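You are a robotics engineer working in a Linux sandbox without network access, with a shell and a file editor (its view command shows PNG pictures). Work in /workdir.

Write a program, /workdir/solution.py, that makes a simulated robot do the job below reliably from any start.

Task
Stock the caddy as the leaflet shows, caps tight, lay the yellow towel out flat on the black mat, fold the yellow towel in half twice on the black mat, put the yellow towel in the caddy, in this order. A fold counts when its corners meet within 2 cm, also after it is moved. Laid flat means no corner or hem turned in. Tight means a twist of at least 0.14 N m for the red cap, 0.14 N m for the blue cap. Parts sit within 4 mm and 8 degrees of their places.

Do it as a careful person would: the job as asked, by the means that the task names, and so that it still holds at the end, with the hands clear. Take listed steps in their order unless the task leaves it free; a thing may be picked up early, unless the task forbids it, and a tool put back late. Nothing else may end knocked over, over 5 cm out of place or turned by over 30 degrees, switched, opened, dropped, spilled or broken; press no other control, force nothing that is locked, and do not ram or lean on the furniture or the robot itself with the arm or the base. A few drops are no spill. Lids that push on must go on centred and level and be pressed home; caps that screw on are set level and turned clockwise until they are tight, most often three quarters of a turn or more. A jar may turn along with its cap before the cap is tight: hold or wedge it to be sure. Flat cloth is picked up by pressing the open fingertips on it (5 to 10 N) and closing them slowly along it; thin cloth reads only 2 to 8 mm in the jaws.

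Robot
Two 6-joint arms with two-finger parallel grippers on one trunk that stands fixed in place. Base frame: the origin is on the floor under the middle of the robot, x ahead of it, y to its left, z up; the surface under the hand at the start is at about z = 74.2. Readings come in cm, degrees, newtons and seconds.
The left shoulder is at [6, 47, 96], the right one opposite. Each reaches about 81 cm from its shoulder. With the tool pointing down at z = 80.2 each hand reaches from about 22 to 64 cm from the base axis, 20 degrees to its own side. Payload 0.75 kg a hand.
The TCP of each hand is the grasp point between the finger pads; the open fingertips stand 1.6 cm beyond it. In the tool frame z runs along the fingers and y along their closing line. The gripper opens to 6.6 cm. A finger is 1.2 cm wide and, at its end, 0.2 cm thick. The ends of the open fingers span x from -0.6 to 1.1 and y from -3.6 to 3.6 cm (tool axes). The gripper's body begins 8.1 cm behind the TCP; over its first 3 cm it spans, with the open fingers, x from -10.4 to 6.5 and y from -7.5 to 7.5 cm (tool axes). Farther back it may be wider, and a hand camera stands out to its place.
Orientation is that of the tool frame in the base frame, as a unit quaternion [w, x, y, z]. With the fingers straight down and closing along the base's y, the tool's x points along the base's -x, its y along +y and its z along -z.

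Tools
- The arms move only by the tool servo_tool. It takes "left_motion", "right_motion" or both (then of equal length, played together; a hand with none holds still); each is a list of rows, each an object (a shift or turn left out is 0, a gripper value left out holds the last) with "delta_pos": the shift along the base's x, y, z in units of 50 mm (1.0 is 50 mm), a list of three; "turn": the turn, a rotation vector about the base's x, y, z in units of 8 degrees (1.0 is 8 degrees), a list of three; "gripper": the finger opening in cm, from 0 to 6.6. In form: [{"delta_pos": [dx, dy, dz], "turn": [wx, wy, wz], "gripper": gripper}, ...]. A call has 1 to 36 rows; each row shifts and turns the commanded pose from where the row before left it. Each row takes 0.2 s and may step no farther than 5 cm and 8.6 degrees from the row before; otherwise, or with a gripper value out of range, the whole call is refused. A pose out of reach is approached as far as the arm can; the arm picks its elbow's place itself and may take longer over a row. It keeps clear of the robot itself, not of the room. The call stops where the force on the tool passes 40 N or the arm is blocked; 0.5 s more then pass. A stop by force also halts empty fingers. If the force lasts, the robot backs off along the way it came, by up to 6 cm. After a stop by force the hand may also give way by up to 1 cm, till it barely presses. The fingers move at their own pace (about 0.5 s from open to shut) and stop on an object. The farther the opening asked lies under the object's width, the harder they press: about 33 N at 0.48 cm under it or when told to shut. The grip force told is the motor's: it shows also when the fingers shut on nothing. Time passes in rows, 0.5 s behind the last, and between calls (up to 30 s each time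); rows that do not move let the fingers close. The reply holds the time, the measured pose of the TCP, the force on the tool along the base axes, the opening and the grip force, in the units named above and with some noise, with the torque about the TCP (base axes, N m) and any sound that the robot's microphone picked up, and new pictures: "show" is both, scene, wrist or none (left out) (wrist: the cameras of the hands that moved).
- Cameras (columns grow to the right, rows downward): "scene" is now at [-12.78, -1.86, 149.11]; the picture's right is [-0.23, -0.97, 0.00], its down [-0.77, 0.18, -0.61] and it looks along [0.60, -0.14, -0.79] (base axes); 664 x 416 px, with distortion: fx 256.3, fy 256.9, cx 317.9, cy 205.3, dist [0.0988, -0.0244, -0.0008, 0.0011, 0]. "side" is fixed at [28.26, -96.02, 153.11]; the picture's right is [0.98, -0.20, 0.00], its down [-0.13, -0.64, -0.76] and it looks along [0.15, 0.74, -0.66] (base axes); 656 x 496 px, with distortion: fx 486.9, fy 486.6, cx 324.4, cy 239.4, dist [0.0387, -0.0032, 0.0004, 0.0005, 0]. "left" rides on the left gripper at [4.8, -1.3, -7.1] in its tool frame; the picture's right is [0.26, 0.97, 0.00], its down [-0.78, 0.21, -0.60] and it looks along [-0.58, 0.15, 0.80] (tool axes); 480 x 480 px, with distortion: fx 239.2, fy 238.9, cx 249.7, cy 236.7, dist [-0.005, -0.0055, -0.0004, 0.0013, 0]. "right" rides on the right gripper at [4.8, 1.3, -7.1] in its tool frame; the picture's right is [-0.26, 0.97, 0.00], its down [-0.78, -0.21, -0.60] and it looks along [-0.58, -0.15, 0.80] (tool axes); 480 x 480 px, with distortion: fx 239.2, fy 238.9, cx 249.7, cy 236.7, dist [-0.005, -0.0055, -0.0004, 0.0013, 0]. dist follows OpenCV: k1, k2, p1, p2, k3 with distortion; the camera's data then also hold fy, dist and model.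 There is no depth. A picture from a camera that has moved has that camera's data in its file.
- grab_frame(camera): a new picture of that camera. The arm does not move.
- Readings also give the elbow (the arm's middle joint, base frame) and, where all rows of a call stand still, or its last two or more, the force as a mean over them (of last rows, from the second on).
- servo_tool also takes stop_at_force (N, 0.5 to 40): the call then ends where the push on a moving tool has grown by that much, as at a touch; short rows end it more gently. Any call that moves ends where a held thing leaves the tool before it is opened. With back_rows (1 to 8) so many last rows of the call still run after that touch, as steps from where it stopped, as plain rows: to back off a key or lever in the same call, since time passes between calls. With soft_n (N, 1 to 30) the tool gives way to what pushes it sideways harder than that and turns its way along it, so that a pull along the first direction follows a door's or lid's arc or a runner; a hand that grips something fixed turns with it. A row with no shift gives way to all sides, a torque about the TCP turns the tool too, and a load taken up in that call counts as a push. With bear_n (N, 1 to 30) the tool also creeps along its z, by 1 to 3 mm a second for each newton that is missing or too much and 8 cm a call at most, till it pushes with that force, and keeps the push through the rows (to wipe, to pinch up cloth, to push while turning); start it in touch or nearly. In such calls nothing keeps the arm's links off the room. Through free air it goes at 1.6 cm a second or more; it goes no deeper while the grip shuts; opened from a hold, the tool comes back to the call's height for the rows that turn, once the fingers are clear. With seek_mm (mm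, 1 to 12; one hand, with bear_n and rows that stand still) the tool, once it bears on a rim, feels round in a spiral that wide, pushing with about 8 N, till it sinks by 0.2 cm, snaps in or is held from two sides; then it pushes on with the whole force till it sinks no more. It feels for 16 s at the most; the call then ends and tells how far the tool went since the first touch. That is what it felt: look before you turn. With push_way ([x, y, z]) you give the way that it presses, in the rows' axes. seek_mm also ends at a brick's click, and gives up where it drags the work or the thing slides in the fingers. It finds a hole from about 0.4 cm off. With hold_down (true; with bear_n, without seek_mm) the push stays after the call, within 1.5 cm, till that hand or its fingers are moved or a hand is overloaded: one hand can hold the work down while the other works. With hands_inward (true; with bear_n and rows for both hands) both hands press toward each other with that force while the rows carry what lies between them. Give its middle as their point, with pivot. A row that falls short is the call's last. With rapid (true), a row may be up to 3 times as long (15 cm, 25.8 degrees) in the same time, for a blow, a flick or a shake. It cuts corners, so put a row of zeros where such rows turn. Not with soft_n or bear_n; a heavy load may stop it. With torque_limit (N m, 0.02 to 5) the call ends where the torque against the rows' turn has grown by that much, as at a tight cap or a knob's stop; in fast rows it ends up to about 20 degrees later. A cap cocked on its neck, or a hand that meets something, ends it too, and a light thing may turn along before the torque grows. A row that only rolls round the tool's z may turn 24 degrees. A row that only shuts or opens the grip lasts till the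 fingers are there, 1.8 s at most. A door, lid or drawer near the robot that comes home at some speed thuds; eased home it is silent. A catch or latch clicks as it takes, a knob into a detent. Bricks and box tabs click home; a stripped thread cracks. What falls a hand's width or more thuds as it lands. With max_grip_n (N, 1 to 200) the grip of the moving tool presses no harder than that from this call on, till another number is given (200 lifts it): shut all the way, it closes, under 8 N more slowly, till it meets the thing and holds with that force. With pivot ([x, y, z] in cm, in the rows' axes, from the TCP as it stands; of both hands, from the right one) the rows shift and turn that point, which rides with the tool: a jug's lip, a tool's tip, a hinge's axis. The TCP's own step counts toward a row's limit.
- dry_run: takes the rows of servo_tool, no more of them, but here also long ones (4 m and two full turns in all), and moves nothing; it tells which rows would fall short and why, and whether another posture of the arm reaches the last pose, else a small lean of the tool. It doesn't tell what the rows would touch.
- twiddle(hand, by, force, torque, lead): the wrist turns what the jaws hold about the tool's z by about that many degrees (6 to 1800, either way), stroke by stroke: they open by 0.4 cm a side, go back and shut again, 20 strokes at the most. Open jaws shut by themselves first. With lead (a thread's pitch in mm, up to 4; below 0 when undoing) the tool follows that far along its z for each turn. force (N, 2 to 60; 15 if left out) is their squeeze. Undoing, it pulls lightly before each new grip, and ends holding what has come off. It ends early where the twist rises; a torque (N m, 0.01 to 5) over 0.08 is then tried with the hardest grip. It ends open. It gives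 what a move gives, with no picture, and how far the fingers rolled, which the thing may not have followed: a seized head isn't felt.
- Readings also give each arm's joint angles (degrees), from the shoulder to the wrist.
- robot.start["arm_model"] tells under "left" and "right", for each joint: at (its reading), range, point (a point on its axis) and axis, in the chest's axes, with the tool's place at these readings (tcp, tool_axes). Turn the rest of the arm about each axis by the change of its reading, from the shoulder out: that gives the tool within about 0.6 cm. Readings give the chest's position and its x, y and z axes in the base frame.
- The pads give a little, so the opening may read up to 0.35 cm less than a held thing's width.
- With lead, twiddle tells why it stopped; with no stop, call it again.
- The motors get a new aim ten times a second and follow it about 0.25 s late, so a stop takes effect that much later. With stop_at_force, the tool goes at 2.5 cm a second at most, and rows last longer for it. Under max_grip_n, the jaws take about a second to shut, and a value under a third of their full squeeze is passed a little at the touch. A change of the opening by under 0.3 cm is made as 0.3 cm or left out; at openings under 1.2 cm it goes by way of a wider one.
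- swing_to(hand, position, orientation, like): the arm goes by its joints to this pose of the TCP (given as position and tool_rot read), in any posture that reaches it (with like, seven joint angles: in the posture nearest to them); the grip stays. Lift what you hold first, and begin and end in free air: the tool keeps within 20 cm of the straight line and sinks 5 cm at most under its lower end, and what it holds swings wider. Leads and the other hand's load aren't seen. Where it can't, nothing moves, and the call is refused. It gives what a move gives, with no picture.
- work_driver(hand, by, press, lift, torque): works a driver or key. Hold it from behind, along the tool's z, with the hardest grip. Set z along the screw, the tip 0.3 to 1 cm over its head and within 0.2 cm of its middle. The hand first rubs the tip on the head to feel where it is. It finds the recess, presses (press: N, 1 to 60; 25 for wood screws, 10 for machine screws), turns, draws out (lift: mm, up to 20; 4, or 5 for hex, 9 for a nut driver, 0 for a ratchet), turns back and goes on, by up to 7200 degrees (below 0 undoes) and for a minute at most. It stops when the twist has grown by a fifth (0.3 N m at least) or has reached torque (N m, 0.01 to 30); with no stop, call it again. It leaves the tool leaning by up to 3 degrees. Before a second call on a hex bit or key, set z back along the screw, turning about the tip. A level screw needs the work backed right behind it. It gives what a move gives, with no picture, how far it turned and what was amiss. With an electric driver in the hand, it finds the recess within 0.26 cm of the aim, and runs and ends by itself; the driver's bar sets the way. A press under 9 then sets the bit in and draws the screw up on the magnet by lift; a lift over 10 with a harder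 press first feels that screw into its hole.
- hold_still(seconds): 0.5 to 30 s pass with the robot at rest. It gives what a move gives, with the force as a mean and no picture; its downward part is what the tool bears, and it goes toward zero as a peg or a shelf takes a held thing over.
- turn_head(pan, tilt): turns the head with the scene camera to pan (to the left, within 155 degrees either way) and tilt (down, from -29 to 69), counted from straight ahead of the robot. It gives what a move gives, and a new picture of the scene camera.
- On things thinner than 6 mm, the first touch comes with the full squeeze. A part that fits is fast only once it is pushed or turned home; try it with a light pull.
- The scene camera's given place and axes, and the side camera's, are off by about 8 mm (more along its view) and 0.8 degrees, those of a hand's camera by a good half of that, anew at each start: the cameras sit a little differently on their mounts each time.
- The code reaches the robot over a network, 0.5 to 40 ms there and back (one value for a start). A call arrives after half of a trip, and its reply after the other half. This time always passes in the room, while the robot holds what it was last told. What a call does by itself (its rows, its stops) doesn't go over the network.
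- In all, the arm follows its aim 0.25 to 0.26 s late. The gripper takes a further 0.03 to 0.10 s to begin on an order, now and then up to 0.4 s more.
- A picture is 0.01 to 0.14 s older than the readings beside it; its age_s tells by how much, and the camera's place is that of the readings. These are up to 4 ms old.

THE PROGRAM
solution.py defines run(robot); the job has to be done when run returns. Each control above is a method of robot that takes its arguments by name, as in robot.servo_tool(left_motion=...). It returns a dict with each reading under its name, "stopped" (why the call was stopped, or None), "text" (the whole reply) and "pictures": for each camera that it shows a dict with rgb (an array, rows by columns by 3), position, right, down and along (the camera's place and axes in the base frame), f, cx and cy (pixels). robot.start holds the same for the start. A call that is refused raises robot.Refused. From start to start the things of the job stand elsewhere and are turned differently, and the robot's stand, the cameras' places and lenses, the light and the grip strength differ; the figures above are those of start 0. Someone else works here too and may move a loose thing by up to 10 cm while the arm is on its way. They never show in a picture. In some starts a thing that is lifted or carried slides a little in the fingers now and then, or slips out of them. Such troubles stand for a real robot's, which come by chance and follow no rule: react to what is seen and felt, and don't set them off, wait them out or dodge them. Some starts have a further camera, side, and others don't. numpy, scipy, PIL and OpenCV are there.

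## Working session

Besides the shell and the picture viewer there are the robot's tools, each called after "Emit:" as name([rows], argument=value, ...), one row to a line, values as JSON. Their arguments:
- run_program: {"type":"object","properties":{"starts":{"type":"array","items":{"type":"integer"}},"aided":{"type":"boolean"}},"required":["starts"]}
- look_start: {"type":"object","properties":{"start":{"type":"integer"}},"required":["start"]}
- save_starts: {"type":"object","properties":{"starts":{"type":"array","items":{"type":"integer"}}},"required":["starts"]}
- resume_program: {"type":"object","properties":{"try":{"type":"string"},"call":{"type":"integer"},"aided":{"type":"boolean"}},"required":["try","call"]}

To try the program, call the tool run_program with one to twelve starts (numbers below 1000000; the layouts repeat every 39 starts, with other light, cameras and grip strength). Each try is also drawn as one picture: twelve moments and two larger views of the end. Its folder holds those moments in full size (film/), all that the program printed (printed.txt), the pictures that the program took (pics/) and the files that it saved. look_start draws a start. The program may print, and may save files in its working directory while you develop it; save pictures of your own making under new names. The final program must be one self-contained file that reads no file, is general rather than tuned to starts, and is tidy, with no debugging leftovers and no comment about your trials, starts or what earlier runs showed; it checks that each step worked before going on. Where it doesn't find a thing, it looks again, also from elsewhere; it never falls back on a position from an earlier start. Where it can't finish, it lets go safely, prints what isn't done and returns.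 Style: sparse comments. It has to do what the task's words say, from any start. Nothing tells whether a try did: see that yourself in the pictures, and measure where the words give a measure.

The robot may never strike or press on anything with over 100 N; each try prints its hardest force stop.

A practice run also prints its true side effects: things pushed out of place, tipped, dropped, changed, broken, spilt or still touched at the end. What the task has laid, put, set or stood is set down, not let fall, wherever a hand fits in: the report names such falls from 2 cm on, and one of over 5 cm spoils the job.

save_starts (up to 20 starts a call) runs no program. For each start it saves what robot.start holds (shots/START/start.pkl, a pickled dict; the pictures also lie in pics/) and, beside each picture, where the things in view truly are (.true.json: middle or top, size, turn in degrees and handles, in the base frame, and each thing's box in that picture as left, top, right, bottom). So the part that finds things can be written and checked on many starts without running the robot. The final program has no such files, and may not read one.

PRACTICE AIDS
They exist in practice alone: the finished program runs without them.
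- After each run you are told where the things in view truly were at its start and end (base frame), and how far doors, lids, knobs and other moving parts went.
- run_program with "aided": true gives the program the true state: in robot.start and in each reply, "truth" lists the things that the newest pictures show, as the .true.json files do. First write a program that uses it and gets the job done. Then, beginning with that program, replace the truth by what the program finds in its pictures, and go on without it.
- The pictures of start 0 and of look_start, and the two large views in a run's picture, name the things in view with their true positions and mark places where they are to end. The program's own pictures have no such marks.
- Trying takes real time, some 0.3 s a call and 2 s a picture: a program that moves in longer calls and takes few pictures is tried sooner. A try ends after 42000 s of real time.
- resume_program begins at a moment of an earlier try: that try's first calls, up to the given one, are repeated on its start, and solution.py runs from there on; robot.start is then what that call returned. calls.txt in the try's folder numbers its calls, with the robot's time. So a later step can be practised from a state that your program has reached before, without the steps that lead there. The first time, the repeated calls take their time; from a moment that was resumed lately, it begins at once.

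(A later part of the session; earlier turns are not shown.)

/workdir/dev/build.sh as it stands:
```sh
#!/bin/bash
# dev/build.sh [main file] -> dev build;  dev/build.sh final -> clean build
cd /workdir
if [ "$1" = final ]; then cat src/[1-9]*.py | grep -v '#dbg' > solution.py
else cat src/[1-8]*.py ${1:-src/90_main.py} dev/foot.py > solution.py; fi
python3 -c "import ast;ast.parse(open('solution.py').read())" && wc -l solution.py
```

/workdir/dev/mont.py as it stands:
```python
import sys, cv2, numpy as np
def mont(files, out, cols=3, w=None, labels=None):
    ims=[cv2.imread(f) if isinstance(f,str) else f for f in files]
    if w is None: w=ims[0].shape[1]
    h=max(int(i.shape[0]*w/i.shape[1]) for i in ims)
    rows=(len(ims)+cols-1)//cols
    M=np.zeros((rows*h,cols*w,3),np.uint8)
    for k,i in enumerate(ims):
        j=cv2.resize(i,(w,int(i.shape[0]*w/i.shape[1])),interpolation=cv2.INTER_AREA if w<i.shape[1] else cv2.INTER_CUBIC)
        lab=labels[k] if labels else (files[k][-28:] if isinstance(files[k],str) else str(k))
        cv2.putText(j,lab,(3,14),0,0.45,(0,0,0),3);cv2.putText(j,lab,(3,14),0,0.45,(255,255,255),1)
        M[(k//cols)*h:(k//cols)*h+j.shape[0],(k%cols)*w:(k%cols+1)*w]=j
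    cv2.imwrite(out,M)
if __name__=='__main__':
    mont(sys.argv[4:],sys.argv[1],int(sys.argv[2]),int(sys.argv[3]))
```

```bash
cd /workdir && cat dev/x2.py; echo ------; cat dev/e21_.py; echo -----; cat dev/res.sh; cat dev/foot.py
```

```text
def watch(rig, tag):
    rig.picture("left"); rig.picture("right"); note("@" + tag, "right", towel())

def flip(self, corners, ahead, psi=-90):
    rig, (left, right) = self.rig, self.rig.arms
    along, across = heading(ahead), heading(ahead + 90)
    holds = {right: Tuck(corners[0], ahead + 45, "stack", 2.4, WIDE_OPEN, 2),
             left: Hold(corners[3], ahead - 45, "tip", ahead, 2.4, -1.0 * across, ahead - 90, 1, 33)}
    holds[left].step = 0.3
    self.pinch({right: holds[right]})
    self.slants[right] = 34 * across
    self.lead({right: [(at_height(self.held[right][0], CLOTH + 3), ahead + 45)]})
    snap(rig, right, "leant")
    self.pinch({left: holds[left]})
    self.slants[left] = -self.slants[right]
    apart = max((holds[left].point + holds[left].grip - self.held[right][0]) @ across - 1, 10.0)
    draw = (max(self.near + 5, 33) - np.mean(corners, 0)[0]) * along
    mark, spine = Hold(corners[1] + draw, ahead + 135, "square"), np.mean(corners, 0) + draw
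    start = at_height(self.held[right][0] + ((spine - self.held[right][0]) @ along) * along, CLOTH)

    def over(point, k):
        return {left: [(point + apart * across, ahead - 90)], right: [(point, ahead + 45 + k * psi)]}

    for by, height, k in ((-10.5, 10.5, 0), (-5, 12, 0.2), (1, 12, 0.6), (TOWEL / 2 - 7.5, 6.5, 1)):
        self.lead(over(start + by * along + height * UP, k), 2.0)
        if height < 11: watch(rig, "over")
    mark.find(rig.look(right))
    note("end", mark.point, holds[right].grip, apart)
    self.lead(over(mark.point + 4.0 * heading(mark.way) + 3.5 * UP, 1), 1.5)
    self.release(left, rise=1.6, lift=5.0)
    self.guide({left: fingertips(left) + vec(-4, 8, 5)})
    rig.travel({left: left.facing(mark.point + vec(-15, 19, 13), 24)}, 0, grip=WIDE_OPEN)
    watch(rig, "M1")
    return mark.point

def land(self, mark, ahead, psi=-90, lean=30, rise=2.0, inset=4.0, opening=5.0):
    rig, right = self.rig, self.rig.right
    self.slants = {right: lean * heading(ahead + 135)}
    end = mark + inset * heading(ahead + 135)
    self.lead({right: [(end + 3.3 * UP, ahead + 45 + psi)]}, 1.5)
    goal = {right: self.holding(right, at_height(end, MAT_TOP + rise), self.held[right][1])}
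    rig.descend(goal, 0.0); rig.settle(goal, 0.3, 2)
    note("at", fingertips(right), end); watch(rig, "down")
    rig.jaws([right], 2.0, opening); watch(rig, "opened")
    del self.held[right]
    self.guide({right: fingertips(right) + 7 * UP}); watch(rig, "freed")
    self.slants = {}

def finish(rig, f, inset=7.2, **k):
    left, right = rig.arms; ahead = 1.6; along, across = heading(ahead), heading(ahead + 90)
    f.held = {arm: (fingertips(arm), wrap(ahead + yaw - arm.outward(fingertips(arm)))) for arm, yaw in ((left, -90), (right, -45))}
    f.slants = {right: 34 * across, left: -34 * across}
    mark = vec(50.1, -22.3, CLOTH); point = mark + inset * heading(ahead + 135) + 3.5 * UP
    f.lead({left: [(point + 10.2 * across + 1.5 * along, ahead - 90)], right: [(point, ahead - 45)]}, 1.5)
    f.release(left, rise=1.6, lift=5.0)
    f.guide({left: fingertips(left) + vec(-4, 8, 5)})
    rig.travel({left: left.facing(mark + vec(-15, 24, 15), 28)}, 0, grip=WIDE_OPEN)
    land(f, mark, ahead, inset=inset, **k)
    return mark, ahead

def lift_stack(f, mark, ahead):
    rig, arm, way = f.rig, f.rig.right, ahead + 135
    f.pinch({arm: Tuck(mark, way, "stack", 3.5, WIDE_OPEN, 4, -3)})
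    return at_height(f.held[arm][0], CLOTH), way

def let_go(f, lean_way, lean, rise, opening=5.0):
    rig, arm = f.rig, f.rig.right
    f.slants = {arm: lean * heading(lean_way)}
    goal = {arm: f.holding(arm, at_height(f.held[arm][0], CADDY_FLOOR + rise), f.held[arm][1])}
    rig.descend(goal, 0.0); note("at", fingertips(arm)); snap(rig, arm, "down")
    rig.jaws([arm], 2.0, opening); snap(rig, arm, "opened")
    del f.held[arm]
    f.guide({arm: fingertips(arm) + 9 * UP}); snap(rig, arm, "freed")
    f.slants = {}

def review(f, bay):
    rig, arm = f.rig, f.rig.right
    rig.travel({arm: arm.facing(bay.p + vec(4, 0, 0), 0, 0, vec(0, 0, 20))}, 88, grip=WIDE_OPEN); snap(rig, arm, "bay"); snap(rig, None, "end")
    print("\n".join(n[:150] for n in NOTES if n.split()[1] in ("@shut", "@down", "@opened", "@freed", "@end", "at", "FAIL", "grip")))
------
def go(rig, mat, f):
    mark, ahead = finish(rig, f)
    arm, bay, length = rig.right, upright(vec(38.2, -44.5, CADDY_FLOOR)), 20.0
    start, way = lift_stack(f, mark, ahead)
    slope, yaw = heading(135), 135
    f.lead({arm: [(start + heading(way) + 7 * UP, None), (start + 7 * heading(way) + (length + 7) * UP, None)]}, 2.0)
    f.lead({arm: [(bay.p - 11 * slope + (length + 7) * UP, yaw)] + [(bay.p - 11 * slope + (length + 2) * UP, yaw)] * 2}, 2.0)
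    snap(rig, None, "hang")
    f.lead({arm: [(bay.p + by * slope + height * UP, yaw) for by, height in ((-10, length), (-4.5, length - 2.5), (0, length - 7))]}, 1.5)
    snap(rig, None, "half")
    f.slants = {arm: 12 * heading(-45)}
    f.lead({arm: [(bay.p + by * slope + height * UP, yaw) for by, height in ((3, 7), (3.7, 3.3))]}, 1.5)
    let_go(f, -45, 22, 2.2)
    review(f, bay)
-----
#!/bin/bash
# dev/res.sh CALRUN exp.py : dev build for resume_program; exp.py defines go(rig, mat, folder)
cd /workdir
python3 - "$1" <<'PY' > /tmp/res_head.py
import sys,pickle,os
exec(open('/workdir/dev/lib.py').read())
import io,contextlib
with contextlib.redirect_stdout(io.StringIO()): r=Replay(sys.argv[1])
d=pickle.load(open(r.dir+'/cal.pkl','rb'))
print('CAL_RUN=%r'%sys.argv[1])
print('CAL=%r'%pickle.dumps(d,0))
print('''
def run(robot):
    d=pickle.loads(CAL); rig=Rig(robot); mat=Pose(*d['mat']); rig.scene_error,rig.scene_cast=d['scene']
    for a in rig.arms: a.offsets,m,a.cast=d[a.name]; a.mount=Pose(*m)
    pickle.dump(d,open('cal.pkl','wb'))
    go(rig,mat,Folder(rig,mat))
''')
PY
cat /tmp/res_head.py $2 > /tmp/res_main.py
dev/build.sh /tmp/res_main.py


# ---- development harness
import pickle, traceback, time as _time
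LOG, TRUTH, NOTES = [], {}, []
np.set_printoptions(suppress=True, precision=2, linewidth=200)
def _fmt(a):
    if isinstance(a, (float, np.floating)): return '%.2f' % a
    if isinstance(a, np.ndarray) and a.ndim == 1: return '[' + ' '.join('%.2f' % x for x in a) + ']'
    return str(a).replace('\n', ' ')
def note(*a):
    NOTES.append('%d %s' % (len(LOG) - 1, ' '.join(map(_fmt, a))))
    if ECHO: print(NOTES[-1])
ECHO = False
def truth(name, key):
    return np.array(TRUTH[name][key], float) if name in TRUTH and key in TRUTH[name] else np.full(3, np.nan)
def _tn(part): return part.colour + (' cap' if part.kind == 'cap' else ' sample bottle')
def foot_of(part): return truth(_tn(part), 'centre') - part.height / 2 * UP
def well_of(part): return at_height(truth('black mat', 'top') + vec(7.97, -36.5 + (5.79 if part.colour == 'red' else -5.79), 0), CADDY_TOP)
def yaws(part): return 'yaw cap %s bottle %s tilt %s' % (truth(part.colour + ' cap', 'yaw'), truth(part.colour + ' sample bottle', 'yaw'), truth(part.colour + ' cap', 'tilt'))
OPT = {"rounds": 9, "tries": 1, "late": 750, "order": 1, "again": 800}
def choose(rig): OPT["order"] = 1 - 2 * (int(abs(rig.scene_error[0]) * 1e4) % 2); note("OPT", OPT)
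def clock(): return max(e['reply'].get('clock', 0) for e in LOG[-12:])
def towel():
    t = TRUTH.get('yellow towel', {})
    return 'open %s top %s own %s' % (t.get('lies_open'), t.get('top_z'), str(t.get('own_corners')).replace(' ', ''))
def report(tag, shape): note('@' + tag, shape.area, towel())
def snap(rig, arm, tag):
    rig.picture(arm.name if arm else 'scene')
    if not arm:
        try: rig.picture('side')
        except Exception: pass
    note('@' + tag, arm.name if arm else '', towel())
class _Tap:
    def __init__(self, robot):
        self._r, self.Refused, self.start = robot, robot.Refused, robot.start
        self._keep('start', {}, robot.start)
    def _keep(self, name, args, reply):
        r = dict(reply); r['pictures'] = {c: {k: v for k, v in p.items() if k != 'rgb'} for c, p in reply.get('pictures', {}).items()}
        LOG.append({'call': name, 'args': args, 'reply': r, 'real': _time.time()})
        for t in reply.get('truth') or []: TRUTH[t['name']] = t
    def __getattr__(self, name):
        def call(**args):
            reply = getattr(self._r, name)(**args); self._keep(name, args, reply); return reply
        return call
_run = run
def run(robot):
    try:
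        _run(_Tap(robot))
    except Exception:
        note('EXC', traceback.format_exc()); print(traceback.format_exc()[-330:])
    finally:
        if not ECHO:
            pickle.dump(LOG, open('log.pkl', 'wb')); open('notes.txt', 'w').write('\n'.join(NOTES) + '\n')
```

Emit:
resume_program(try="043_start10", call=503, aided=true)

```text
start 10: the program ran to its end; ended at 703 s after 47 calls; force stops 0; side effects: none; picture: runs/045_start10/film.png
truly, at the start (base frame, cm): red sample bottle middle [35.8, 30.6, 78.3], turned -122.0 degrees; blue sample bottle middle [26.2, 40.3, 78.3], turned 93.0 degrees; red cap middle [39.5, 40.9, 74.8], turned 38.0 degrees; blue cap middle [34.9, 22.8, 74.8], turned 152.0 degrees; yellow towel middle [56.1, 29.8, 76.0], its own corners [[50.7, 27.7, 74.1], [54.9, 18.0, 74.1], [56.7, 20.4, 75.0], [50.5, 41.0, 74.1]], 20% lying open; black mat top [44.5, -8.0, 74.2], turned -90.0 degrees; caddy top [38.0, -44.5, 74.4], turned -90.0 degrees
truly, at the end (base frame, cm): red sample bottle middle [52.7, -38.7, 78.7], turned 13.0 degrees; blue sample bottle middle [52.6, -50.3, 78.7], turned 173.0 degrees; red cap middle [52.7, -38.7, 82.5], turned 141.0 degrees; blue cap middle [52.6, -50.3, 82.5], turned -104.0 degrees; yellow towel middle [33.8, -42.7, 75.9], its own corners [[32.0, -37.0, 79.4], [31.8, -36.9, 79.7], [27.4, -33.6, 77.4], [33.0, -39.6, 79.4]], 20% lying open; black mat top [44.5, -8.0, 74.2], turned -90.0 degrees; caddy top [38.2, -44.5, 74.4], turned -90.0 degrees; caddy middle [41.7, -44.5, 75.8], turned -90.0 degrees; leaflet middle [78.8, -42.5, 87.3], turned -94.0 degrees
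4 @down left open 0.26 top 80.3 own [[50.1,-22.0,75.0],[44.9,-18.5,80.3],[44.2,-17.6,79.4],[49.9,-22.4,74.8]]
7 @freed left open 0.25 top 80.2 own [[50.1,-22.0,75.0],[45.5,-19.4,80.2],[44.9,-18.5,79.4],[49.9,-22.4,74.8]]
11 at [44.76 -17.46 76.22] [44.87 -17.35 74.40]
13 @down right open 0.25 top 78.6 own [[50.1,-22.0,75.0],[45.7,-18.2,78.6],[44.7,-17.7,77.8],[49.9,-22.4,74.9]]
16 @opened right open 0.25 top 79.3 own [[50.1,-22.0,75.0],[46.5,-18.7,79.3],[44.6,-15.0,77.9],[49.9,-22.4,74.8]]
19 @freed right open 0.25 top 76.4 own [[50.2,-22.0,74.5],[50.5,-22.3,74.4],[50.5,-21.6,75.9],[49.9,-22.5,74.4]]
28 @shut right open 0.23 top 78.0 own [[49.9,-21.3,75.7],[50.2,-21.9,75.9],[48.9,-20.7,78.0],[50.0,-21.6,75.1]]
29 grip [-1.18 1.45 0.00] 0.37 4.60
38 at [35.75 -41.78 76.61]
39 @down right open 0.14 top 79.8 own [[35.8,-41.6,78.1],[36.0,-42.2,78.4],[34.3,-40.7,79.8],[36.1,-42.1,77.6]]
41 @opened right open 0.15 top 80.8 own [[35.5,-42.2,78.5],[35.0,-43.6,78.2],[34.6,-38.7,80.8],[34.8,-43.2,78.0]]
43 @freed right open 0.2 top 79.7 own [[32.0,-37.0,79.4],[31.8,-36.9,79.7],[27.4,-33.6,77.4],[33.0,-39.6,79.4]]
47 @end  open 0.2 top 79.7 own [[32.0,-37.0,79.4],[31.8,-36.9,79.7],[27.4,-33.6,77.4],[33.0,-39.6,79.4]]
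```

```bash
cd /workdir && sed -n 286,437p src/50_cloth.py; cat src/90_main.py
```

```text
    def release(self, *arms, at=None, rise=0.4, lift=7.0, opening=2.2):
        rig = self.rig
        goals = {arm: self.holding(arm, at_height((at or {}).get(arm, self.held[arm][0]), MAT_TOP + rise), self.held[arm][1])
                 for arm in arms}
        rig.descend(goals, 0.8, 0.0)
        if at:
            rig.settle(goals, 0.3, 2)
        for arm in arms: snap(rig, arm, "down")  #dbg
        rig.jaws(arms, opening)
        note("open", *(fingertips(arm) - goal.at(TIP) for arm, goal in goals.items()))  #dbg
        for arm in arms:
            del self.held[arm]
        self.guide({arm: goal.at(TIP) + lift * UP for arm, goal in goals.items()})
        for arm in arms: snap(rig, arm, "freed")  #dbg

    def guide(self, points):
        """Takes empty fingertips to these points and keeps the way that they face."""
        self.rig.steer({arm: self.holding(arm, point, wrap(bearing(arm.pose.R[:, 1]) - 90 - arm.outward(point)))
                        for arm, point in points.items()}, step=2.0)

    def drop(self):
        """After a failure: whatever is still held is lowered onto the table and let go."""
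        self.held = {arm: (fingertips(arm), turn) for arm, (_, turn) in self.held.items() if arm.width > NIPPED}
        with suppress(Failure):
            if any(point[2] > CLOTH + 9 for point, _ in self.held.values()):
                middle = np.mean([point for point, _ in self.held.values()], 0)
                spot = vec(np.clip(middle[0], self.near + 16, self.near + 24), np.clip(middle[1], self.mat.p[1] - 6, 20), 0)
                self.lead({arm: [(at_height(point, CLOTH + 46), None), (at_height(point + spot - middle, CLOTH + 46), None),
                                 (at_height(point + spot - middle, CLOTH + 3), None)] for arm, (point, _) in self.held.items()}, 4.0)
        with suppress(Failure):
            if self.held:
                self.release(*self.held, rise=1.5)
        self.held = {}
        self.rig.jaws(self.rig.arms, 3.0)

    def trail(self, arm, hold):
        """Hangs the towel from one hand and draws it out across the table, so that a corner trails."""
        (point, turn), x = self.held[arm], self.near + 14
        start, yaw = vec(x, -14 * arm.side, CLOTH + 47), arm.outward(point) + turn - hold.way - 90 * arm.side
        self.lead({arm: [(0.75 * at_height(point, CLOTH + 26) + 0.25 * at_height(start, CLOTH + 26), None),
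                         (start, yaw), (start, None)]}, 4.5)
        snap(self.rig, None, "hang")  #dbg
        self.lead({arm: [(vec(x, 8 * arm.side, CLOTH + 32), yaw), (vec(x, 31 * arm.side, CLOTH + 11), yaw)]})
        shape = self.glance()
        tail = shape.tip(90 * arm.side)
        note("kite", norm(fingertips(arm) - tail), tail, *shape.around(tail))  #dbg
        if norm(fingertips(arm) - tail) > 1.5 * TOWEL:
            raise Failure("the towel is not in the fingers")
        return shape, tail

    def beside(self, arm, shape, tail):
        """A hold on one of the edges that meet at the tail."""
        count, options = len(shape.rim), []
        for step in (1, -1):
            rim = shape.rim[(np.linalg.norm(shape.rim - tail, axis=1).argmin() + step * np.arange(count)) % count]
            rim = rim[:(np.linalg.norm(rim - tail, axis=1) > 9.5).argmax() + 1]
            bend = abs(np.cross(unit(rim[-1] - rim[0]), rim - rim[0])[:, 2]).max()
            hold = Tuck(rim[-1], shape.around(rim[-1])[0], "edge", 1.3, 4.4)
            options.append((hold.standing(arm)[1] + 25 * bend - 2 * rim[-1][0], step, hold))
            note("beside", rim[-1], bend, options[-1][0])  #dbg
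        return min(options)[2]

    def hang(self, start, way, length, body, square=True):
        """Lifts the towel by both hands and hangs it taut over `start`, across `way`; `square` turns the pads along it."""
        left, right = (self.held[arm][0] for arm in self.rig.arms)
        line, across, apart = bearing(left - right), wrap(way, 180) + 90, np.clip(span(left, right) - 1, CLOSEST, 27.5)
        swing, rise, ways = wrap(across - line), 0.375 * (left + right) + 0.25 * body, {}
        for arm, (point, turn) in self.held.items():
            yaw, outward = arm.outward(point) + turn, arm.outward(start + heading(across) * arm.side * apart / 2)
            change = swing + square * wrap(line - yaw, 180)
            change -= 180 * np.sign(yaw + change - outward) * (abs(yaw + change - outward) > 175)
            note("hang", arm.name, turn, change - swing, swing, yaw + change - outward)  #dbg
            self.slants[arm] = 3 * (apart - 27.5) * arm.side * heading(across)
            ways[arm] = [(at_height(rise + (start - rise) * k, CLOTH + height) + heading(line + swing * k) * arm.side * apart / 2,
                          yaw + (0.2 + 0.8 * k) * change) for k, height in ((0, 15), (0.3, length), (0.65, length + 4), (1, length + 4))]
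        self.lead(ways, 4.0)
        self.stretch(heading(across), TOWEL - 2.5 if square else TOWEL + 6)

    def stretch(self, across, limit):
        """Parts the hands till the towel holds them back, then eases off."""
        (left, right), lags = self.rig.arms, []
        for _ in range(14):
            self.rig.command({arm: [arm.aim.shifted(0.6 * arm.side * across)] for arm in self.held})
            lags.append((left.aim.p - left.read.p - right.aim.p + right.read.p) @ across)
            pull, apart = lags[-1] - min(lags), span(fingertips(left), fingertips(right))
            note("stretch", apart, lags[-1])  #dbg
            if pull > 0.45 or apart > limit:
                break
        middle, apart = (self.held[left][0] + self.held[right][0]) / 2, max(apart - pull - 0.2, CLOSEST)
        self.lead({arm: [(middle + across * arm.side * apart / 2, None)] for arm in self.held})
        snap(self.rig, None, "hang")  #dbg

    def lay(self, start, way, length, drag):
        """Lays the hanging towel down from `start` along the bearing `way`, and draws it that way all the while."""
        middle = sum(point for point, _ in self.held.values()) / 2
        legs = [(length * k * (2 - k) + drag * k, max(length * (1 - k), 2)) for k in (0.02, 0.15, 0.3, 0.5, 0.7, 0.85, 1)]
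        ways = {arm: [(at_height(point - middle + start + by * heading(way), CLOTH + height), arm.outward(point) + turn) for by, height in legs]
                for arm, (point, turn) in self.held.items()}
        self.lead(ways, 2.5)
        return {arm: stops[-1][0] for arm, stops in ways.items()}

    def lay_away(self, body):
        """Lays the towel away from the robot, which turns it over."""
        start = vec(self.near + 3, 0, CLOTH)
        self.hang(start, 0, TOWEL - 1, body)
        self.lay(start, 0, TOWEL - 1, min(6, 35 - start[0]))
        self.release(*self.rig.arms, rise=0.9, lift=5)

    def lay_out(self, body, y):
        """Lays the towel toward the robot."""
        start = vec(min(self.near + TOWEL + 10.5, 69.5), y, CLOTH)
        self.hang(start, 180, TOWEL - 1, body)
        self.release(*self.rig.arms, at=self.lay(start, 180, TOWEL - 1, 6), rise=0.8, lift=5)

    def nearest(self, point):
        return min(self.rig.arms, key=lambda arm: span(point, arm.shoulder))

    def first_hold(self, shape):
        """A tip of the heap; or the middle of a folded towel, where only the top layer comes up."""
        stowed, options = self.bay and span(shape.closest(self.bay.p), self.bay.p) < 5, []
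        if stowed or self.layered:
            point, self.layered = shape.closest(self.bay.p if stowed else shape.middle), False
            return self.nearest(point), Tuck(point + 0.7 * UP, self.nearest(point).outward(point), "heap", 0, 5.0)
        for point in shape.rim[::4]:
            arm, (way, angle) = self.nearest(point), shape.around(point)
            cost = angle + 6 * max(span(point, arm.shoulder) - 58, 0) + 60 * sum(span(point, other) < 3 for other in self.tried)
            options.append((cost - 4 * span(point, shape.middle), len(options), arm, point, way))
        arm, point, way = min(options)[2:]
        self.tried.append(point)
        return arm, Tuck(point, way, "tip", 2.2, 4.4)

    def spread(self, shape):
        """Gets two neighbouring corners into the hands, and lays the towel open by them."""
        rig = self.rig
        arm, hold = self.first_hold(shape)
        for swaps in range(4):
            other = rig.arms[arm is rig.left]
            self.pinch({arm: hold})
            shape, tail = self.trail(arm, hold)
            if swaps and norm(fingertips(arm) - tail) > 42 - 3 * swaps:
                break
            self.lead({arm: [(vec(self.near + 14, 26 * arm.side, CLOTH + 2), None)]})
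            self.release(arm)
            rig.park(arm)
            way = shape.around(tail)[0]
            arm, hold = other, Hold(tail, way, yaw=way + 90 * other.side)
        else:
            raise Failure("no corner of the towel is found")
        self.pinch({other: self.beside(other, shape, tail)})
        start, way = vec(self.near + 5, 7 * other.side, CLOTH), -12 * other.side
        self.hang(start, way, 0.8 * TOWEL, shape.middle, square=False)
# ---------------------------------------------------------------- the job

def fold_and_stow(folder, stocker):
    for tries_left in range(OPT["tries"])[::-1]:
        try:
            folder.fold_once(*folder.flatten())
            folder.fold_again(*folder.folded((TOWEL / 2, TOWEL)))
            folder.stow(*folder.folded((TOWEL / 2, TOWEL / 2)), stocker.bay())
            return
        except Failure as failure:
            note("FAIL", failure)  #dbg
            folder.drop()
            if not tries_left:
                raise


def run(robot):
    rig, undone = Rig(robot), ["stocking the caddy", "laying out, folding and stowing the towel"]
    try:
        mat = rig.calibrate()
        choose(rig)  #dbg
        stocker = Stocker(rig, mat)
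        stocker.stock()
        undone.pop(0)
        fold_and_stow(Folder(rig, mat), stocker)
        print("Done.")
    except (Failure, robot.Refused) as failure:
        print(f"Not done: {', '.join(undone)} ({failure}).")
    with suppress(Failure, robot.Refused):
        rig.park(*rig.arms)
```

```bash
cd /workdir && cat src/10_base.py src/30_rig.py
```

```text
"""Stocks the caddy, then lays out, folds and stows the towel. Centimetres, degrees, newtons."""
import math
from collections import namedtuple
from contextlib import suppress
from itertools import product

import cv2
import numpy as np
from scipy.ndimage import map_coordinates
from scipy.optimize import least_squares
from scipy.spatial.transform import Rotation

TABLE, MAT_TOP, CADDY_TOP, CADDY_FLOOR = 74.0, 74.2, 77.65, 74.4
MAT_SIZE = (42.0, 44.0)
RING_INNER, RING_OUTER, RING_SPACING, RINGS_TO_BAY = 2.514, 3.175, 11.58, 14.47
BOTTLE_RADIUS, NECK_RADIUS, MOUTH_RADIUS = 2.4, 1.7, 1.45
BOTTLE_HEIGHT, SHOULDER_HEIGHT, LABEL_HEIGHT = 8.6, 6.3, 5.85
CAP_RADIUS, CAP_HEIGHT = 2.1, 1.6
COLOURS = ("red", "blue")

UPPER_ARM, FOREARM, HAND, UPPER_ARM_BEND = 30.58, 30.0, 19.97, 11.25
FULL_REACH, WIDE_OPEN = 79.0, 6.6
JOINT_SLACK = np.array([0.15, 0.9, 0.6, 0.0, 0.3, 0.1])
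UP = np.array([0.0, 0.0, 1.0])
DOWN = [0, 0, -1]
TIP = np.array([0.3, 0.0, 1.6])
# One finger's outline as its camera sees it: tool frame, y counted from the pad.
FINGER = np.array([[1.264, 1.41, -1.0], [0.827, 0.016, 1.6], [-0.211, 0.0, 1.6], [-1.109, 0.24, -1.0]])
# The gripper's body and rail (tool frame), and the edge (x, z) of the robot's platform that they must stay clear of.
BODY = np.array([[x, y, z] for x, z in ((-10.4, -8.1), (6.5, -8.1), (0, -5.1)) for y in (-7.5, 7.5)])
PLATFORM = (19.0, 82.0)


class Failure(Exception):
    """A step did not work."""


# ---------------------------------------------------------------- geometry

def vec(*values):
    return np.array(values, float)


def norm(v):
    return float(np.linalg.norm(v))


def unit(v):
    return np.asarray(v, float) / max(norm(v), 1e-9)


def at_height(point, z):
    return vec(point[0], point[1], z)


def span(a, b):
    return math.hypot(a[0] - b[0], a[1] - b[1])


def heading(angle):
    return vec(math.cos(math.radians(angle)), math.sin(math.radians(angle)), 0)


def bearing(v):
    return math.degrees(math.atan2(v[1], v[0]))


def wrap(angle, period=360.0):
    return (angle + period / 2) % period - period / 2


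def rot(x, y, z):
    return Rotation.from_rotvec([x, y, z], degrees=True).as_matrix()


def rotvec(matrix):
    return Rotation.from_matrix(matrix).as_rotvec(degrees=True)


def ramp(value, low, high):
    return np.clip((value - low) / (high - low), 0, 1)


def tool(yaw, lean=0.0):
    """Fingers down, their tips swung out by `lean` toward `yaw`; they close across that way."""
    return rot(0, 0, yaw) @ rot(0, -lean, 0) @ np.diag([-1.0, 1.0, -1.0])


def circle(radius, z=0.0, count=48):
    a = np.linspace(0, 2 * np.pi, count, endpoint=False)
    return np.column_stack([radius * np.cos(a), radius * np.sin(a), np.full(count, z)])


def line(a, b, count, margin=0.04):
    return np.asarray(a, float) + np.subtract(b, a) * np.linspace(margin, 1 - margin, count)[:, None]


class Pose(namedtuple("Pose", "p R")):
    def at(self, local):
        return self.p + np.asarray(local) @ self.R.T

    def local(self, point):
        return (np.asarray(point) - self.p) @ self.R

    def carry(self, other):
        return Pose(self.at(other.p), self.R @ other.R)

    def relative(self, other):
        return Pose(self.local(other.p), self.R.T @ other.R)

    def shifted(self, shift):
        return Pose(self.p + shift, self.R)

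    def raised(self, rise):
        return self.shifted(rise * UP)

    def nudged(self, change):
        return Pose(self.p + change[:3], rot(*change[3:]) @ self.R)

    def to(self, other):
        return np.r_[other.p - self.p, rotvec(other.R @ self.R.T)]


def placing(local, point, R):
    """The pose with axes R that brings its own point `local` to `point`."""
    return Pose(point - R @ local, R)


def upright(point, yaw=0.0):
    return Pose(np.asarray(point, float), rot(0, 0, yaw))


# ---------------------------------------------------------------- the robot

def camera_pose(picture):
    axes = np.column_stack([picture["right"], picture["down"], picture["along"]])
    return Pose(vec(*picture["position"]), Rotation.from_matrix(axes).as_matrix())


class Arm:
    """`read` and `aim` are poses as the motors count them; all others are true poses."""

    def __init__(self, name, side):
        self.name, self.side, self.shoulder = name, side, vec(6, 47 * side, 96)
        self.offsets, self.drift = np.zeros(6), np.zeros(6)
        self.mount = self.cast = self.read = self.aim = self.width = None
        self.parked = Pose(vec(22, 54 * side, 106), tool(15 * side))

    def joints(self, pose):
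        wrist = pose.p - HAND * pose.R[:, 2] - self.shoulder
        d = min(norm(wrist), UPPER_ARM + FOREARM - 1e-6)
        inner = math.degrees(math.acos((UPPER_ARM ** 2 + d * d - FOREARM ** 2) / (2 * UPPER_ARM * d)))
        bend = math.degrees(math.acos((d * d - UPPER_ARM ** 2 - FOREARM ** 2) / (2 * UPPER_ARM * FOREARM)))
        upper = math.degrees(math.atan2(math.hypot(*wrist[:2]), wrist[2])) - inner
        hand = (rot(0, 0, bearing(wrist)) @ rot(0, upper + bend, 0)).T @ pose.R
        roll, pitch = bearing(hand[:, 2]), math.degrees(math.acos(np.clip(hand[2, 2], -1, 1)))
        if abs(roll) > 90:
            roll, pitch = wrap(roll + 180), -pitch
        twist = bearing(((rot(0, 0, roll) @ rot(0, pitch, 0)).T @ hand)[:, 0])
        return vec(bearing(wrist), upper - UPPER_ARM_BEND, bend + UPPER_ARM_BEND, roll, pitch, twist)

    def forward(self, q):
        upper, fore = (rot(0, 0, q[0]) @ rot(0, angle, 0) for angle in (q[1] + UPPER_ARM_BEND, q[1] + q[2]))
        R = fore @ rot(0, 0, q[3]) @ rot(0, q[4], 0) @ rot(0, 0, q[5])
        return Pose(self.shoulder + UPPER_ARM * upper[:, 2] + FOREARM * fore[:, 2] + HAND * R[:, 2], R)

    @property
    def pose(self):
        return self.forward(self.joints(self.read) + self.offsets)

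    def reaches(self, pose):
        q, clear = self.joints(pose), not (pose.at(BODY)[:, [0, 2]] < PLATFORM).all(1).any()
        return clear and -95 < q[1] < 66 and 32 < q[2] < 165 and 12 < q[4] < 120 and abs(q[5]) < 165

    def outward(self, point):
        return bearing(point - self.shoulder)

    def facing(self, point, lean=0.0, turn=0.0, local=0 * TIP, slant=0 * UP):
        """The pose with `local` at `point` and the lean nearest to `lean` that is in reach."""
        way = self.outward(point)
        for angle in lean + np.array(sorted(range(-16, 96, 2), key=abs)):
            tilt = slant + angle * heading(way)
            pose = placing(local, point, rot(*np.cross(tilt, UP)) @ tool(way + turn))
            if self.reaches(pose):
                return pose
        raise Failure(f"the {self.name} hand can't reach that far")

    def standing(self, point, yaw, best=6, into=0.0, dip=0.0):
        """The pose with both fingertips at `point` that faces as nearly `yaw` as the reach allows, and its cost.

        It is tilted by `dip`, so that the finger toward the bearing `into` stands higher than the other."""
        options = [(abs(wrap(turn, 180)) + 0.8 * abs(lean - best) + 20 * (abs(turn) > 90), turn, lean)
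                   for turn in range(-180, 180, 10) for lean in range(-30, 37, 3)
                   if abs(wrap(yaw + turn - self.outward(point))) < 150]
        for cost, turn, lean in sorted(options):
            pose = placing(TIP, point, rot(*dip * heading(into - 90)) @ tool(yaw + turn, lean))
            if self.reaches(pose) and self.reaches(pose.raised(7)):
                return pose, cost
        return None, math.inf


class Rig:
    def __init__(self, robot):
        self.robot = robot
        self.arms = self.left, self.right = Arm("left", 1), Arm("right", -1)
        self.scene_error, self.scene_cast = np.zeros(6), None
        self.note(robot.start)
        for arm in self.arms:
            arm.aim = arm.read

    def note(self, reply):
        for arm in self.arms:
            w, x, y, z = reply[arm.name + "_tool_rot"]
            arm.read = Pose(vec(*reply[arm.name + "_position"]), Rotation.from_quat([x, y, z, w]).as_matrix())
            arm.width = reply[arm.name + "_grip_width"]
        return reply

    def play(self, rows, **options):
        count = len(next(iter(rows.values())))
        for first in range(0, count, 36):
            motions = {arm.name + "_motion": rows[arm][first:first + 36] for arm in rows}
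            reply = self.note(self.robot.servo_tool(**motions, **options))
            LOG[-1]["aim"] = {arm.name: tuple(arm.aim) for arm in self.arms}  #dbg
            if reply["stopped"]:
                break
        for arm in rows:
            if reply["stopped"] or f"{arm.name} hand out of reach" in reply["text"]:
                note("RESYNC", arm.name, reply["stopped"] or [s for s in reply["text"].split("\n") if "out of reach" in s])  #dbg
                arm.aim = arm.read
            elif "bear_n" in options:
                arm.aim = Pose(at_height(arm.aim.p, arm.read.p[2]), arm.aim.R)
        return reply

    def command(self, paths, step=4.5, grip=None, **options):
        """Takes the arms, in step with each other, through poses as the motors count them."""
        rows = {arm: [] for arm in paths}
        for goals in zip(*paths.values()):
            legs = [(goal.p - arm.aim.p, rotvec(goal.R @ arm.aim.R.T)) for arm, goal in zip(paths, goals)]
            sweep = 24.0 if options.get("rapid") else 8.4
            count = max(max(1, math.ceil(norm(shift) / step), math.ceil(norm(turn) / sweep)) for shift, turn in legs)
            for arm, goal, (shift, turn) in zip(paths, goals, legs):
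                row = {"delta_pos": (shift / count / 5).tolist(), "turn": (turn / count / 8).tolist()}
                if grip is not None:
                    row["gripper"] = grip
                rows[arm] += [row] * count
                way = arm.joints(goal) - arm.joints(arm.aim)
                arm.aim, arm.drift = goal, np.clip(arm.drift + way / (JOINT_SLACK + 0.01), -1, 1)
        reply = self.play(rows, **options)
        if reply["stopped"] and not {"bear_n", "torque_limit", "stop_at_force"} & set(options):
            raise Failure(reply["stopped"])
        return reply

    def move(self, paths, **options):
        return self.command({arm: [arm.forward(arm.joints(pose) - arm.offsets) for pose in path]
                             for arm, path in paths.items()}, **options)

    def steer(self, goals, **options):
        """Moves each joint by what is left of its way, and by its slack where it turns round."""
        aims = {}
        for arm, goal in goals.items():
            way = arm.joints(goal) - arm.offsets - arm.joints(arm.read)
            slack = JOINT_SLACK * (np.sign(way) - arm.drift) * 0.6 * (abs(way) > 0.15)
            aims[arm] = [arm.forward(arm.joints(arm.aim) + way + slack)]
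        return self.command(aims, **options)

    def descend(self, goals, *rises):
        for rise in rises:
            if rise == rises[-1] or any(arm.pose.p[2] > goal.p[2] + rise + 0.2 for arm, goal in goals.items()):
                self.steer({arm: goal.raised(rise) for arm, goal in goals.items()}, step=2.0)

    def settle(self, goals, tolerance, tries=3):
        for _ in range(tries):
            if max(norm(goal.p - arm.pose.p) for arm, goal in goals.items()) > tolerance:
                self.steer(goals)

    def travel(self, goals, height, **options):
        """Up, across at no less than `height`, and down."""
        paths = {}
        for arm, goal in goals.items():
            start, end = (pose.raised(max(height - pose.p[2], 0)) for pose in (arm.pose, goal))
            start, end = (pose if arm.reaches(pose) else arm.facing(pose.p) for pose in (start, end))
            middle = Pose((start.p + end.p) / 2, arm.forward((arm.joints(start) + arm.joints(end)) / 2).R)
            paths[arm] = [start, middle, end, goal, goal]
        self.move(paths, **options)
        for arm in goals:
            arm.aim = arm.aim.nudged(0.5 * arm.aim.to(arm.read))

    def jaws(self, arms, *widths, **options):
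        return self.play({arm: [{"gripper": float(width)} for width in widths] for arm in arms}, **options)

    def press(self, arms, force, rows, **options):
        return self.play({arm: [{"delta_pos": [0, 0, 0]}] * rows for arm in arms}, bear_n=force, push_way=DOWN, **options)

    def park(self, *arms, **options):
        goals = {arm: arm.parked for arm in arms if norm(arm.pose.p - arm.parked.p) > 4}
        if goals:
            self.travel(goals, 96, **options)

    def picture(self, camera):
        return self.robot.grab_frame(camera=camera)["pictures"][camera]

    def look(self, arm, hide_fingers=True):
        view = View(self.picture(arm.name), arm.pose.carry(arm.mount), arm.cast)
        if hide_fingers:
            view.hide_fingers(arm.pose, arm.width)
        return view

    def overview(self):
        picture = self.picture("scene")
        return View(picture, camera_pose(picture).nudged(self.scene_error), self.scene_cast)

    def search(self, find, name):
        """Looks over the worktop from the head, then from the hands, till find(view) gives something."""
        self.park(*self.arms)
        found = find(self.overview())
        for arm, y in ((self.left, 30), (self.left, 8), (self.right, -18), (self.right, -48)):
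            if found is None:
                self.travel({arm: arm.facing(vec(40, y, 106))}, 96)
                found = find(self.look(arm))
                self.park(arm)
        if found is None:
            raise Failure(f"the {name} is not in sight")
        return found

    def calibrate(self):
        """Finds the mat, and from its edges how far the joints and the cameras are off."""
        self.move({arm: [arm.pose.raised(8), arm.parked] for arm in self.arms}, grip=WIDE_OPEN)
        for pan, tilt in ((-25, 40), (15, 40), (-6, 48))[::-1]:
            picture = self.note(self.robot.turn_head(pan=pan, tilt=tilt))["pictures"]["scene"]
            self.scene_cast = colour_cast(picture["rgb"])
            scene = View(picture, camera_pose(picture), self.scene_cast)
            mat = spot_mat(scene)
            if mat:
                break
        else:
            raise Failure("the black mat is not in sight")
        shots = [shot for arm in self.arms for shot in self.shots_of_mat(arm, mat)]

        def model(x):
            placed = upright(mat.p + vec(x[0], x[1], 0), x[2])
            edges = mat_edges(scene, placed, scene.pose.nudged(x[3:9]))
            for arm, q, view in shots:
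                offsets = x[9:15] if arm is self.left else x[15:21]
                edges += mat_edges(view, placed, arm.forward(q + offsets).carry(arm.mount))
            return edges

        spread = [2, 2, 1.5] + [0.9] * 6 + [0.7, 1, 1, 1.5, 1.5, 4] * 2
        x, quality = fit_edges(model, spread, (40, 30, 20, 12, 7, 4, 3))
        note("cal", x, quality, mat.p + vec(x[0], x[1], 0) - truth("black mat", "top"))  #dbg
        self.scene_error, self.left.offsets, self.right.offsets = x[3:9], x[9:15], x[15:21]
        return upright(mat.p + vec(x[0], x[1], 0), x[2])

    def shots_of_mat(self, arm, mat):
        taken = []
        for swing, turn, z in ((-8, 20, 101), (10, -20, 95), (0, 0, 90)):
            way = heading(arm.outward(mat.p) + swing * arm.side)
            point = at_height(arm.shoulder + way * min(span(mat.p, arm.shoulder) - 8, 50), z)
            self.travel({arm: arm.facing(point, -8, turn * arm.side)}, 96)
            taken.append((arm.read, self.picture(arm.name)))
        self.park(arm)
        read, picture = taken[0]
        rgb = np.mean([shot["rgb"] for _, shot in taken], 0).astype(np.uint8)
        arm.cast = colour_cast(np.vstack([shot["rgb"] for _, shot in taken]))
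        arm.mount = fit_mount(View({**picture, "rgb": rgb}, read.relative(camera_pose(picture)), arm.cast), arm.width)
        note("mount", arm.name, arm.mount.p)  #dbg
        shots = []
        for read, picture in taken:
            view = View(picture, read.carry(arm.mount), arm.cast)
            view.hide_fingers(read, arm.width)
            shots.append((arm, arm.joints(read), view))
        return shots
```

View /workdir/runs/045_start10/film.png

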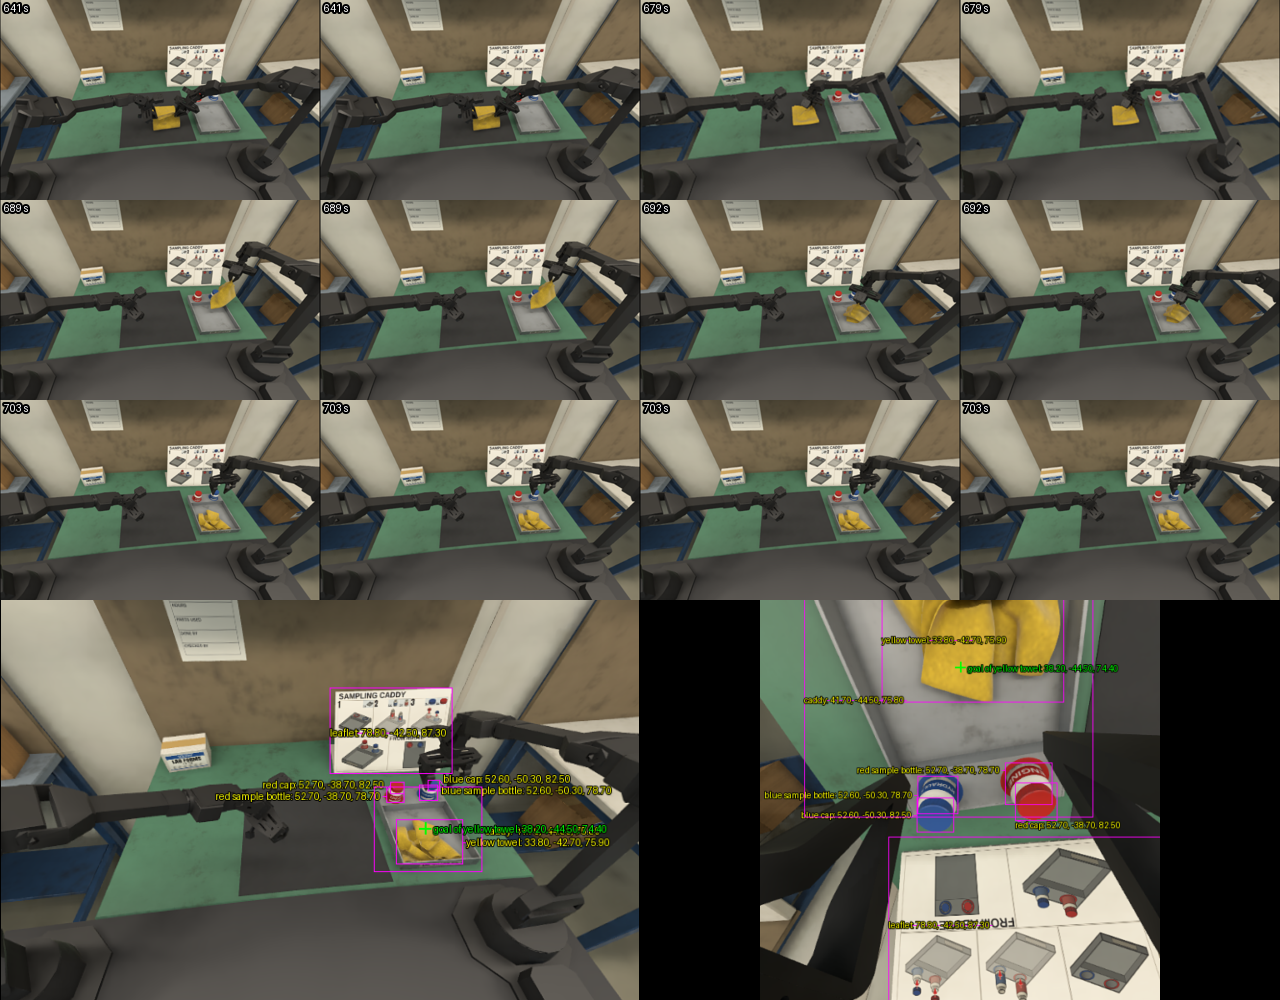

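```bash
cd /workdir && cat runs/045_start10/notes.txt | cut -c1-220; ls runs/045_start10/pics | head -80; cat dev/wv.py; cat dev/top.py
```

```text
1 led [45.68 -7.56 77.86] [44.93 -17.11 77.98] 0.22 0.26
4 @down left open 0.26 top 80.3 own [[50.1,-22.0,75.0],[44.9,-18.5,80.3],[44.2,-17.6,79.4],[49.9,-22.4,74.8]]
5 open [-1.21 -1.01 0.31]
7 @freed left open 0.25 top 80.2 own [[50.1,-22.0,75.0],[45.5,-19.4,80.2],[44.9,-18.5,79.4],[49.9,-22.4,74.8]]
10 led [45.73 -18.01 77.69] 0.26
11 at [44.76 -17.46 76.22] [44.87 -17.35 74.40]
13 @down right open 0.25 top 78.6 own [[50.1,-22.0,75.0],[45.7,-18.2,78.6],[44.7,-17.7,77.8],[49.9,-22.4,74.9]]
16 @opened right open 0.25 top 79.3 own [[50.1,-22.0,75.0],[46.5,-18.7,79.3],[44.6,-15.0,77.9],[49.9,-22.4,74.8]]
19 @freed right open 0.25 top 76.4 own [[50.2,-22.0,74.5],[50.5,-22.3,74.4],[50.5,-21.6,75.9],[49.9,-22.5,74.4]]
21 find stack [50.90 -22.60 74.40] [0.80 -0.30 0.00] 1.15 99.06 [-1.29 1.33 0.00]
26 pressed [-0.10 -0.12 -0.17] [49.72 -21.15 74.37]
28 @shut right open 0.23 top 78.0 own [[49.9,-21.3,75.7],[50.2,-21.9,75.9],[48.9,-20.7,78.0],[50.0,-21.6,75.1]]
29 grip [-1.18 1.45 0.00] 0.37 4.60
30 led [44.90 -17.14 99.22] 0.37
31 led [46.50 -52.23 95.99] 0.37
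33 @hang  open 0.1 top 99.8 own [[47.0,-52.4,97.3],[47.3,-53.0,97.4],[46.3,-51.5,99.8],[47.1,-52.7,96.7]]
34 led [38.43 -44.82 86.63] 0.37
36 @half  open 0.1 top 90.5 own [[38.9,-45.0,88.0],[39.2,-45.7,88.0],[38.2,-44.3,90.5],[39.0,-45.3,87.3]]
37 led [36.02 -41.99 77.55] 0.37
38 at [35.75 -41.78 76.61]
39 @down right open 0.14 top 79.8 own [[35.8,-41.6,78.1],[36.0,-42.2,78.4],[34.3,-40.7,79.8],[36.1,-42.1,77.6]]
41 @opened right open 0.15 top 80.8 own [[35.5,-42.2,78.5],[35.0,-43.6,78.2],[34.6,-38.7,80.8],[34.8,-43.2,78.0]]
43 @freed right open 0.2 top 79.7 own [[32.0,-37.0,79.4],[31.8,-36.9,79.7],[27.4,-33.6,77.4],[33.0,-39.6,79.4]]
45 @bay right open 0.2 top 79.7 own [[32.0,-37.0,79.4],[31.8,-36.9,79.7],[27.4,-33.6,77.4],[33.0,-39.6,79.4]]
47 @end  open 0.2 top 79.7 own [[32.0,-37.0,79.4],[31.8,-36.9,79.7],[27.4,-33.6,77.4],[33.0,-39.6,79.4]]
556_left.json
556_left.png
559_left.json
559_left.png
564_left.json
564_left.png
565_right.json
565_right.png
567_left.json
567_left.png
568_right.json
568_right.png
570_left.json
570_left.png
571_right.json
571_right.png
573_right.json
573_right.png
581_right.json
581_right.png
585_scene.json
585_scene.png
586_side.json
586_side.png
588_scene.json
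588_scene.png
589_side.json
589_side.png
592_right.json
592_right.png
594_right.json
594_right.png
596_right.json
596_right.png
598_right.json
598_right.png
599_scene.json
599_scene.png
600_side.json
600_side.png
# usage: wv.py run_start n n n ... : raw pictures of these calls
exec(open('/workdir/dev/lib.py').read())
r=Replay(sys.argv[1]); fs=[];lab=[]
for a in sys.argv[2:]:
    for (n,c),f in r.files.items():
        if n==int(a): fs.append(f); lab.append(f'{n} {c}')
mont(fs,'v/a.png',int(os.environ.get('C',4)),int(os.environ.get('W',400)),lab)
# usage: top.py run_start:n,n,n ... : top-down charts of scene pictures with true corners
exec(open('/workdir/dev/lib.py').read())
ims=[];CELL=float(os.environ.get('CELL',0.2))
for a in sys.argv[1:]:
    run,ns=a.split(':'); r=Replay(run)
    if not ns[0].isdigit(): ns=','.join(l.split()[0] for l in open(r.dir+'/notes.txt') if l.split()[1:2] and l.split()[1] in ['@'+t for t in ns.split(',')])
    for n in filter(None,ns.split(',')):
        v=r.view(int(n)); s=spot_towel(v); c=s.inside.mean(0) if s else r.mat.p[:2]; ch=Chart(c-24,c+24,CELL)
        im=np.dstack([ch.lay(v,v.rgb[...,k].astype(np.float32),CLOTH) for k in (2,1,0)]); im=np.ascontiguousarray(np.clip(im,0,255).astype(np.uint8)[::-1,::-1])
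        H=im.shape[0]; px=lambda p:(int(H-1-(p[1]-ch.low[1])/CELL),int(H-1-(p[0]-ch.low[0])/CELL))
        t=TRUTH.get('yellow towel',{})
        for k,p in enumerate(t.get('own_corners',[])): cv2.circle(im,px(p),2,(0,0,255) if p[2]<75.2 else (255,0,0),-1)
        cv2.putText(im,f"{run.split('start')[1]}:{n} {t.get('lies_open')}",(3,12),0,.42,(255,255,255),1); ims.append(im)
cols=int(os.environ.get('C',6)); ims=[cv2.resize(i,ims[0].shape[1::-1]) for i in ims]; ims+=[0*ims[0]]*(-len(ims)%cols)
cv2.imwrite('/workdir/v/a.png',np.vstack([np.hstack(ims[i:i+cols]) for i in range(0,len(ims),cols)]))
```

```bash
cd /workdir && python3 - <<'E'
exec(open('/workdir/dev/lib.py').read())
import glob
fs=['runs/045_start10/pics/'+f for f in ['570_left.png','571_right.png','573_right.png','581_right.png','585_scene.png','586_side.png','588_scene.png','589_side.png','592_right.png','594_right.png','596_right.png','600_side.png']]
mont(fs,'v/a.png',4,480,[f[-14:] for f in fs])
E
```

```text
(no output)
```

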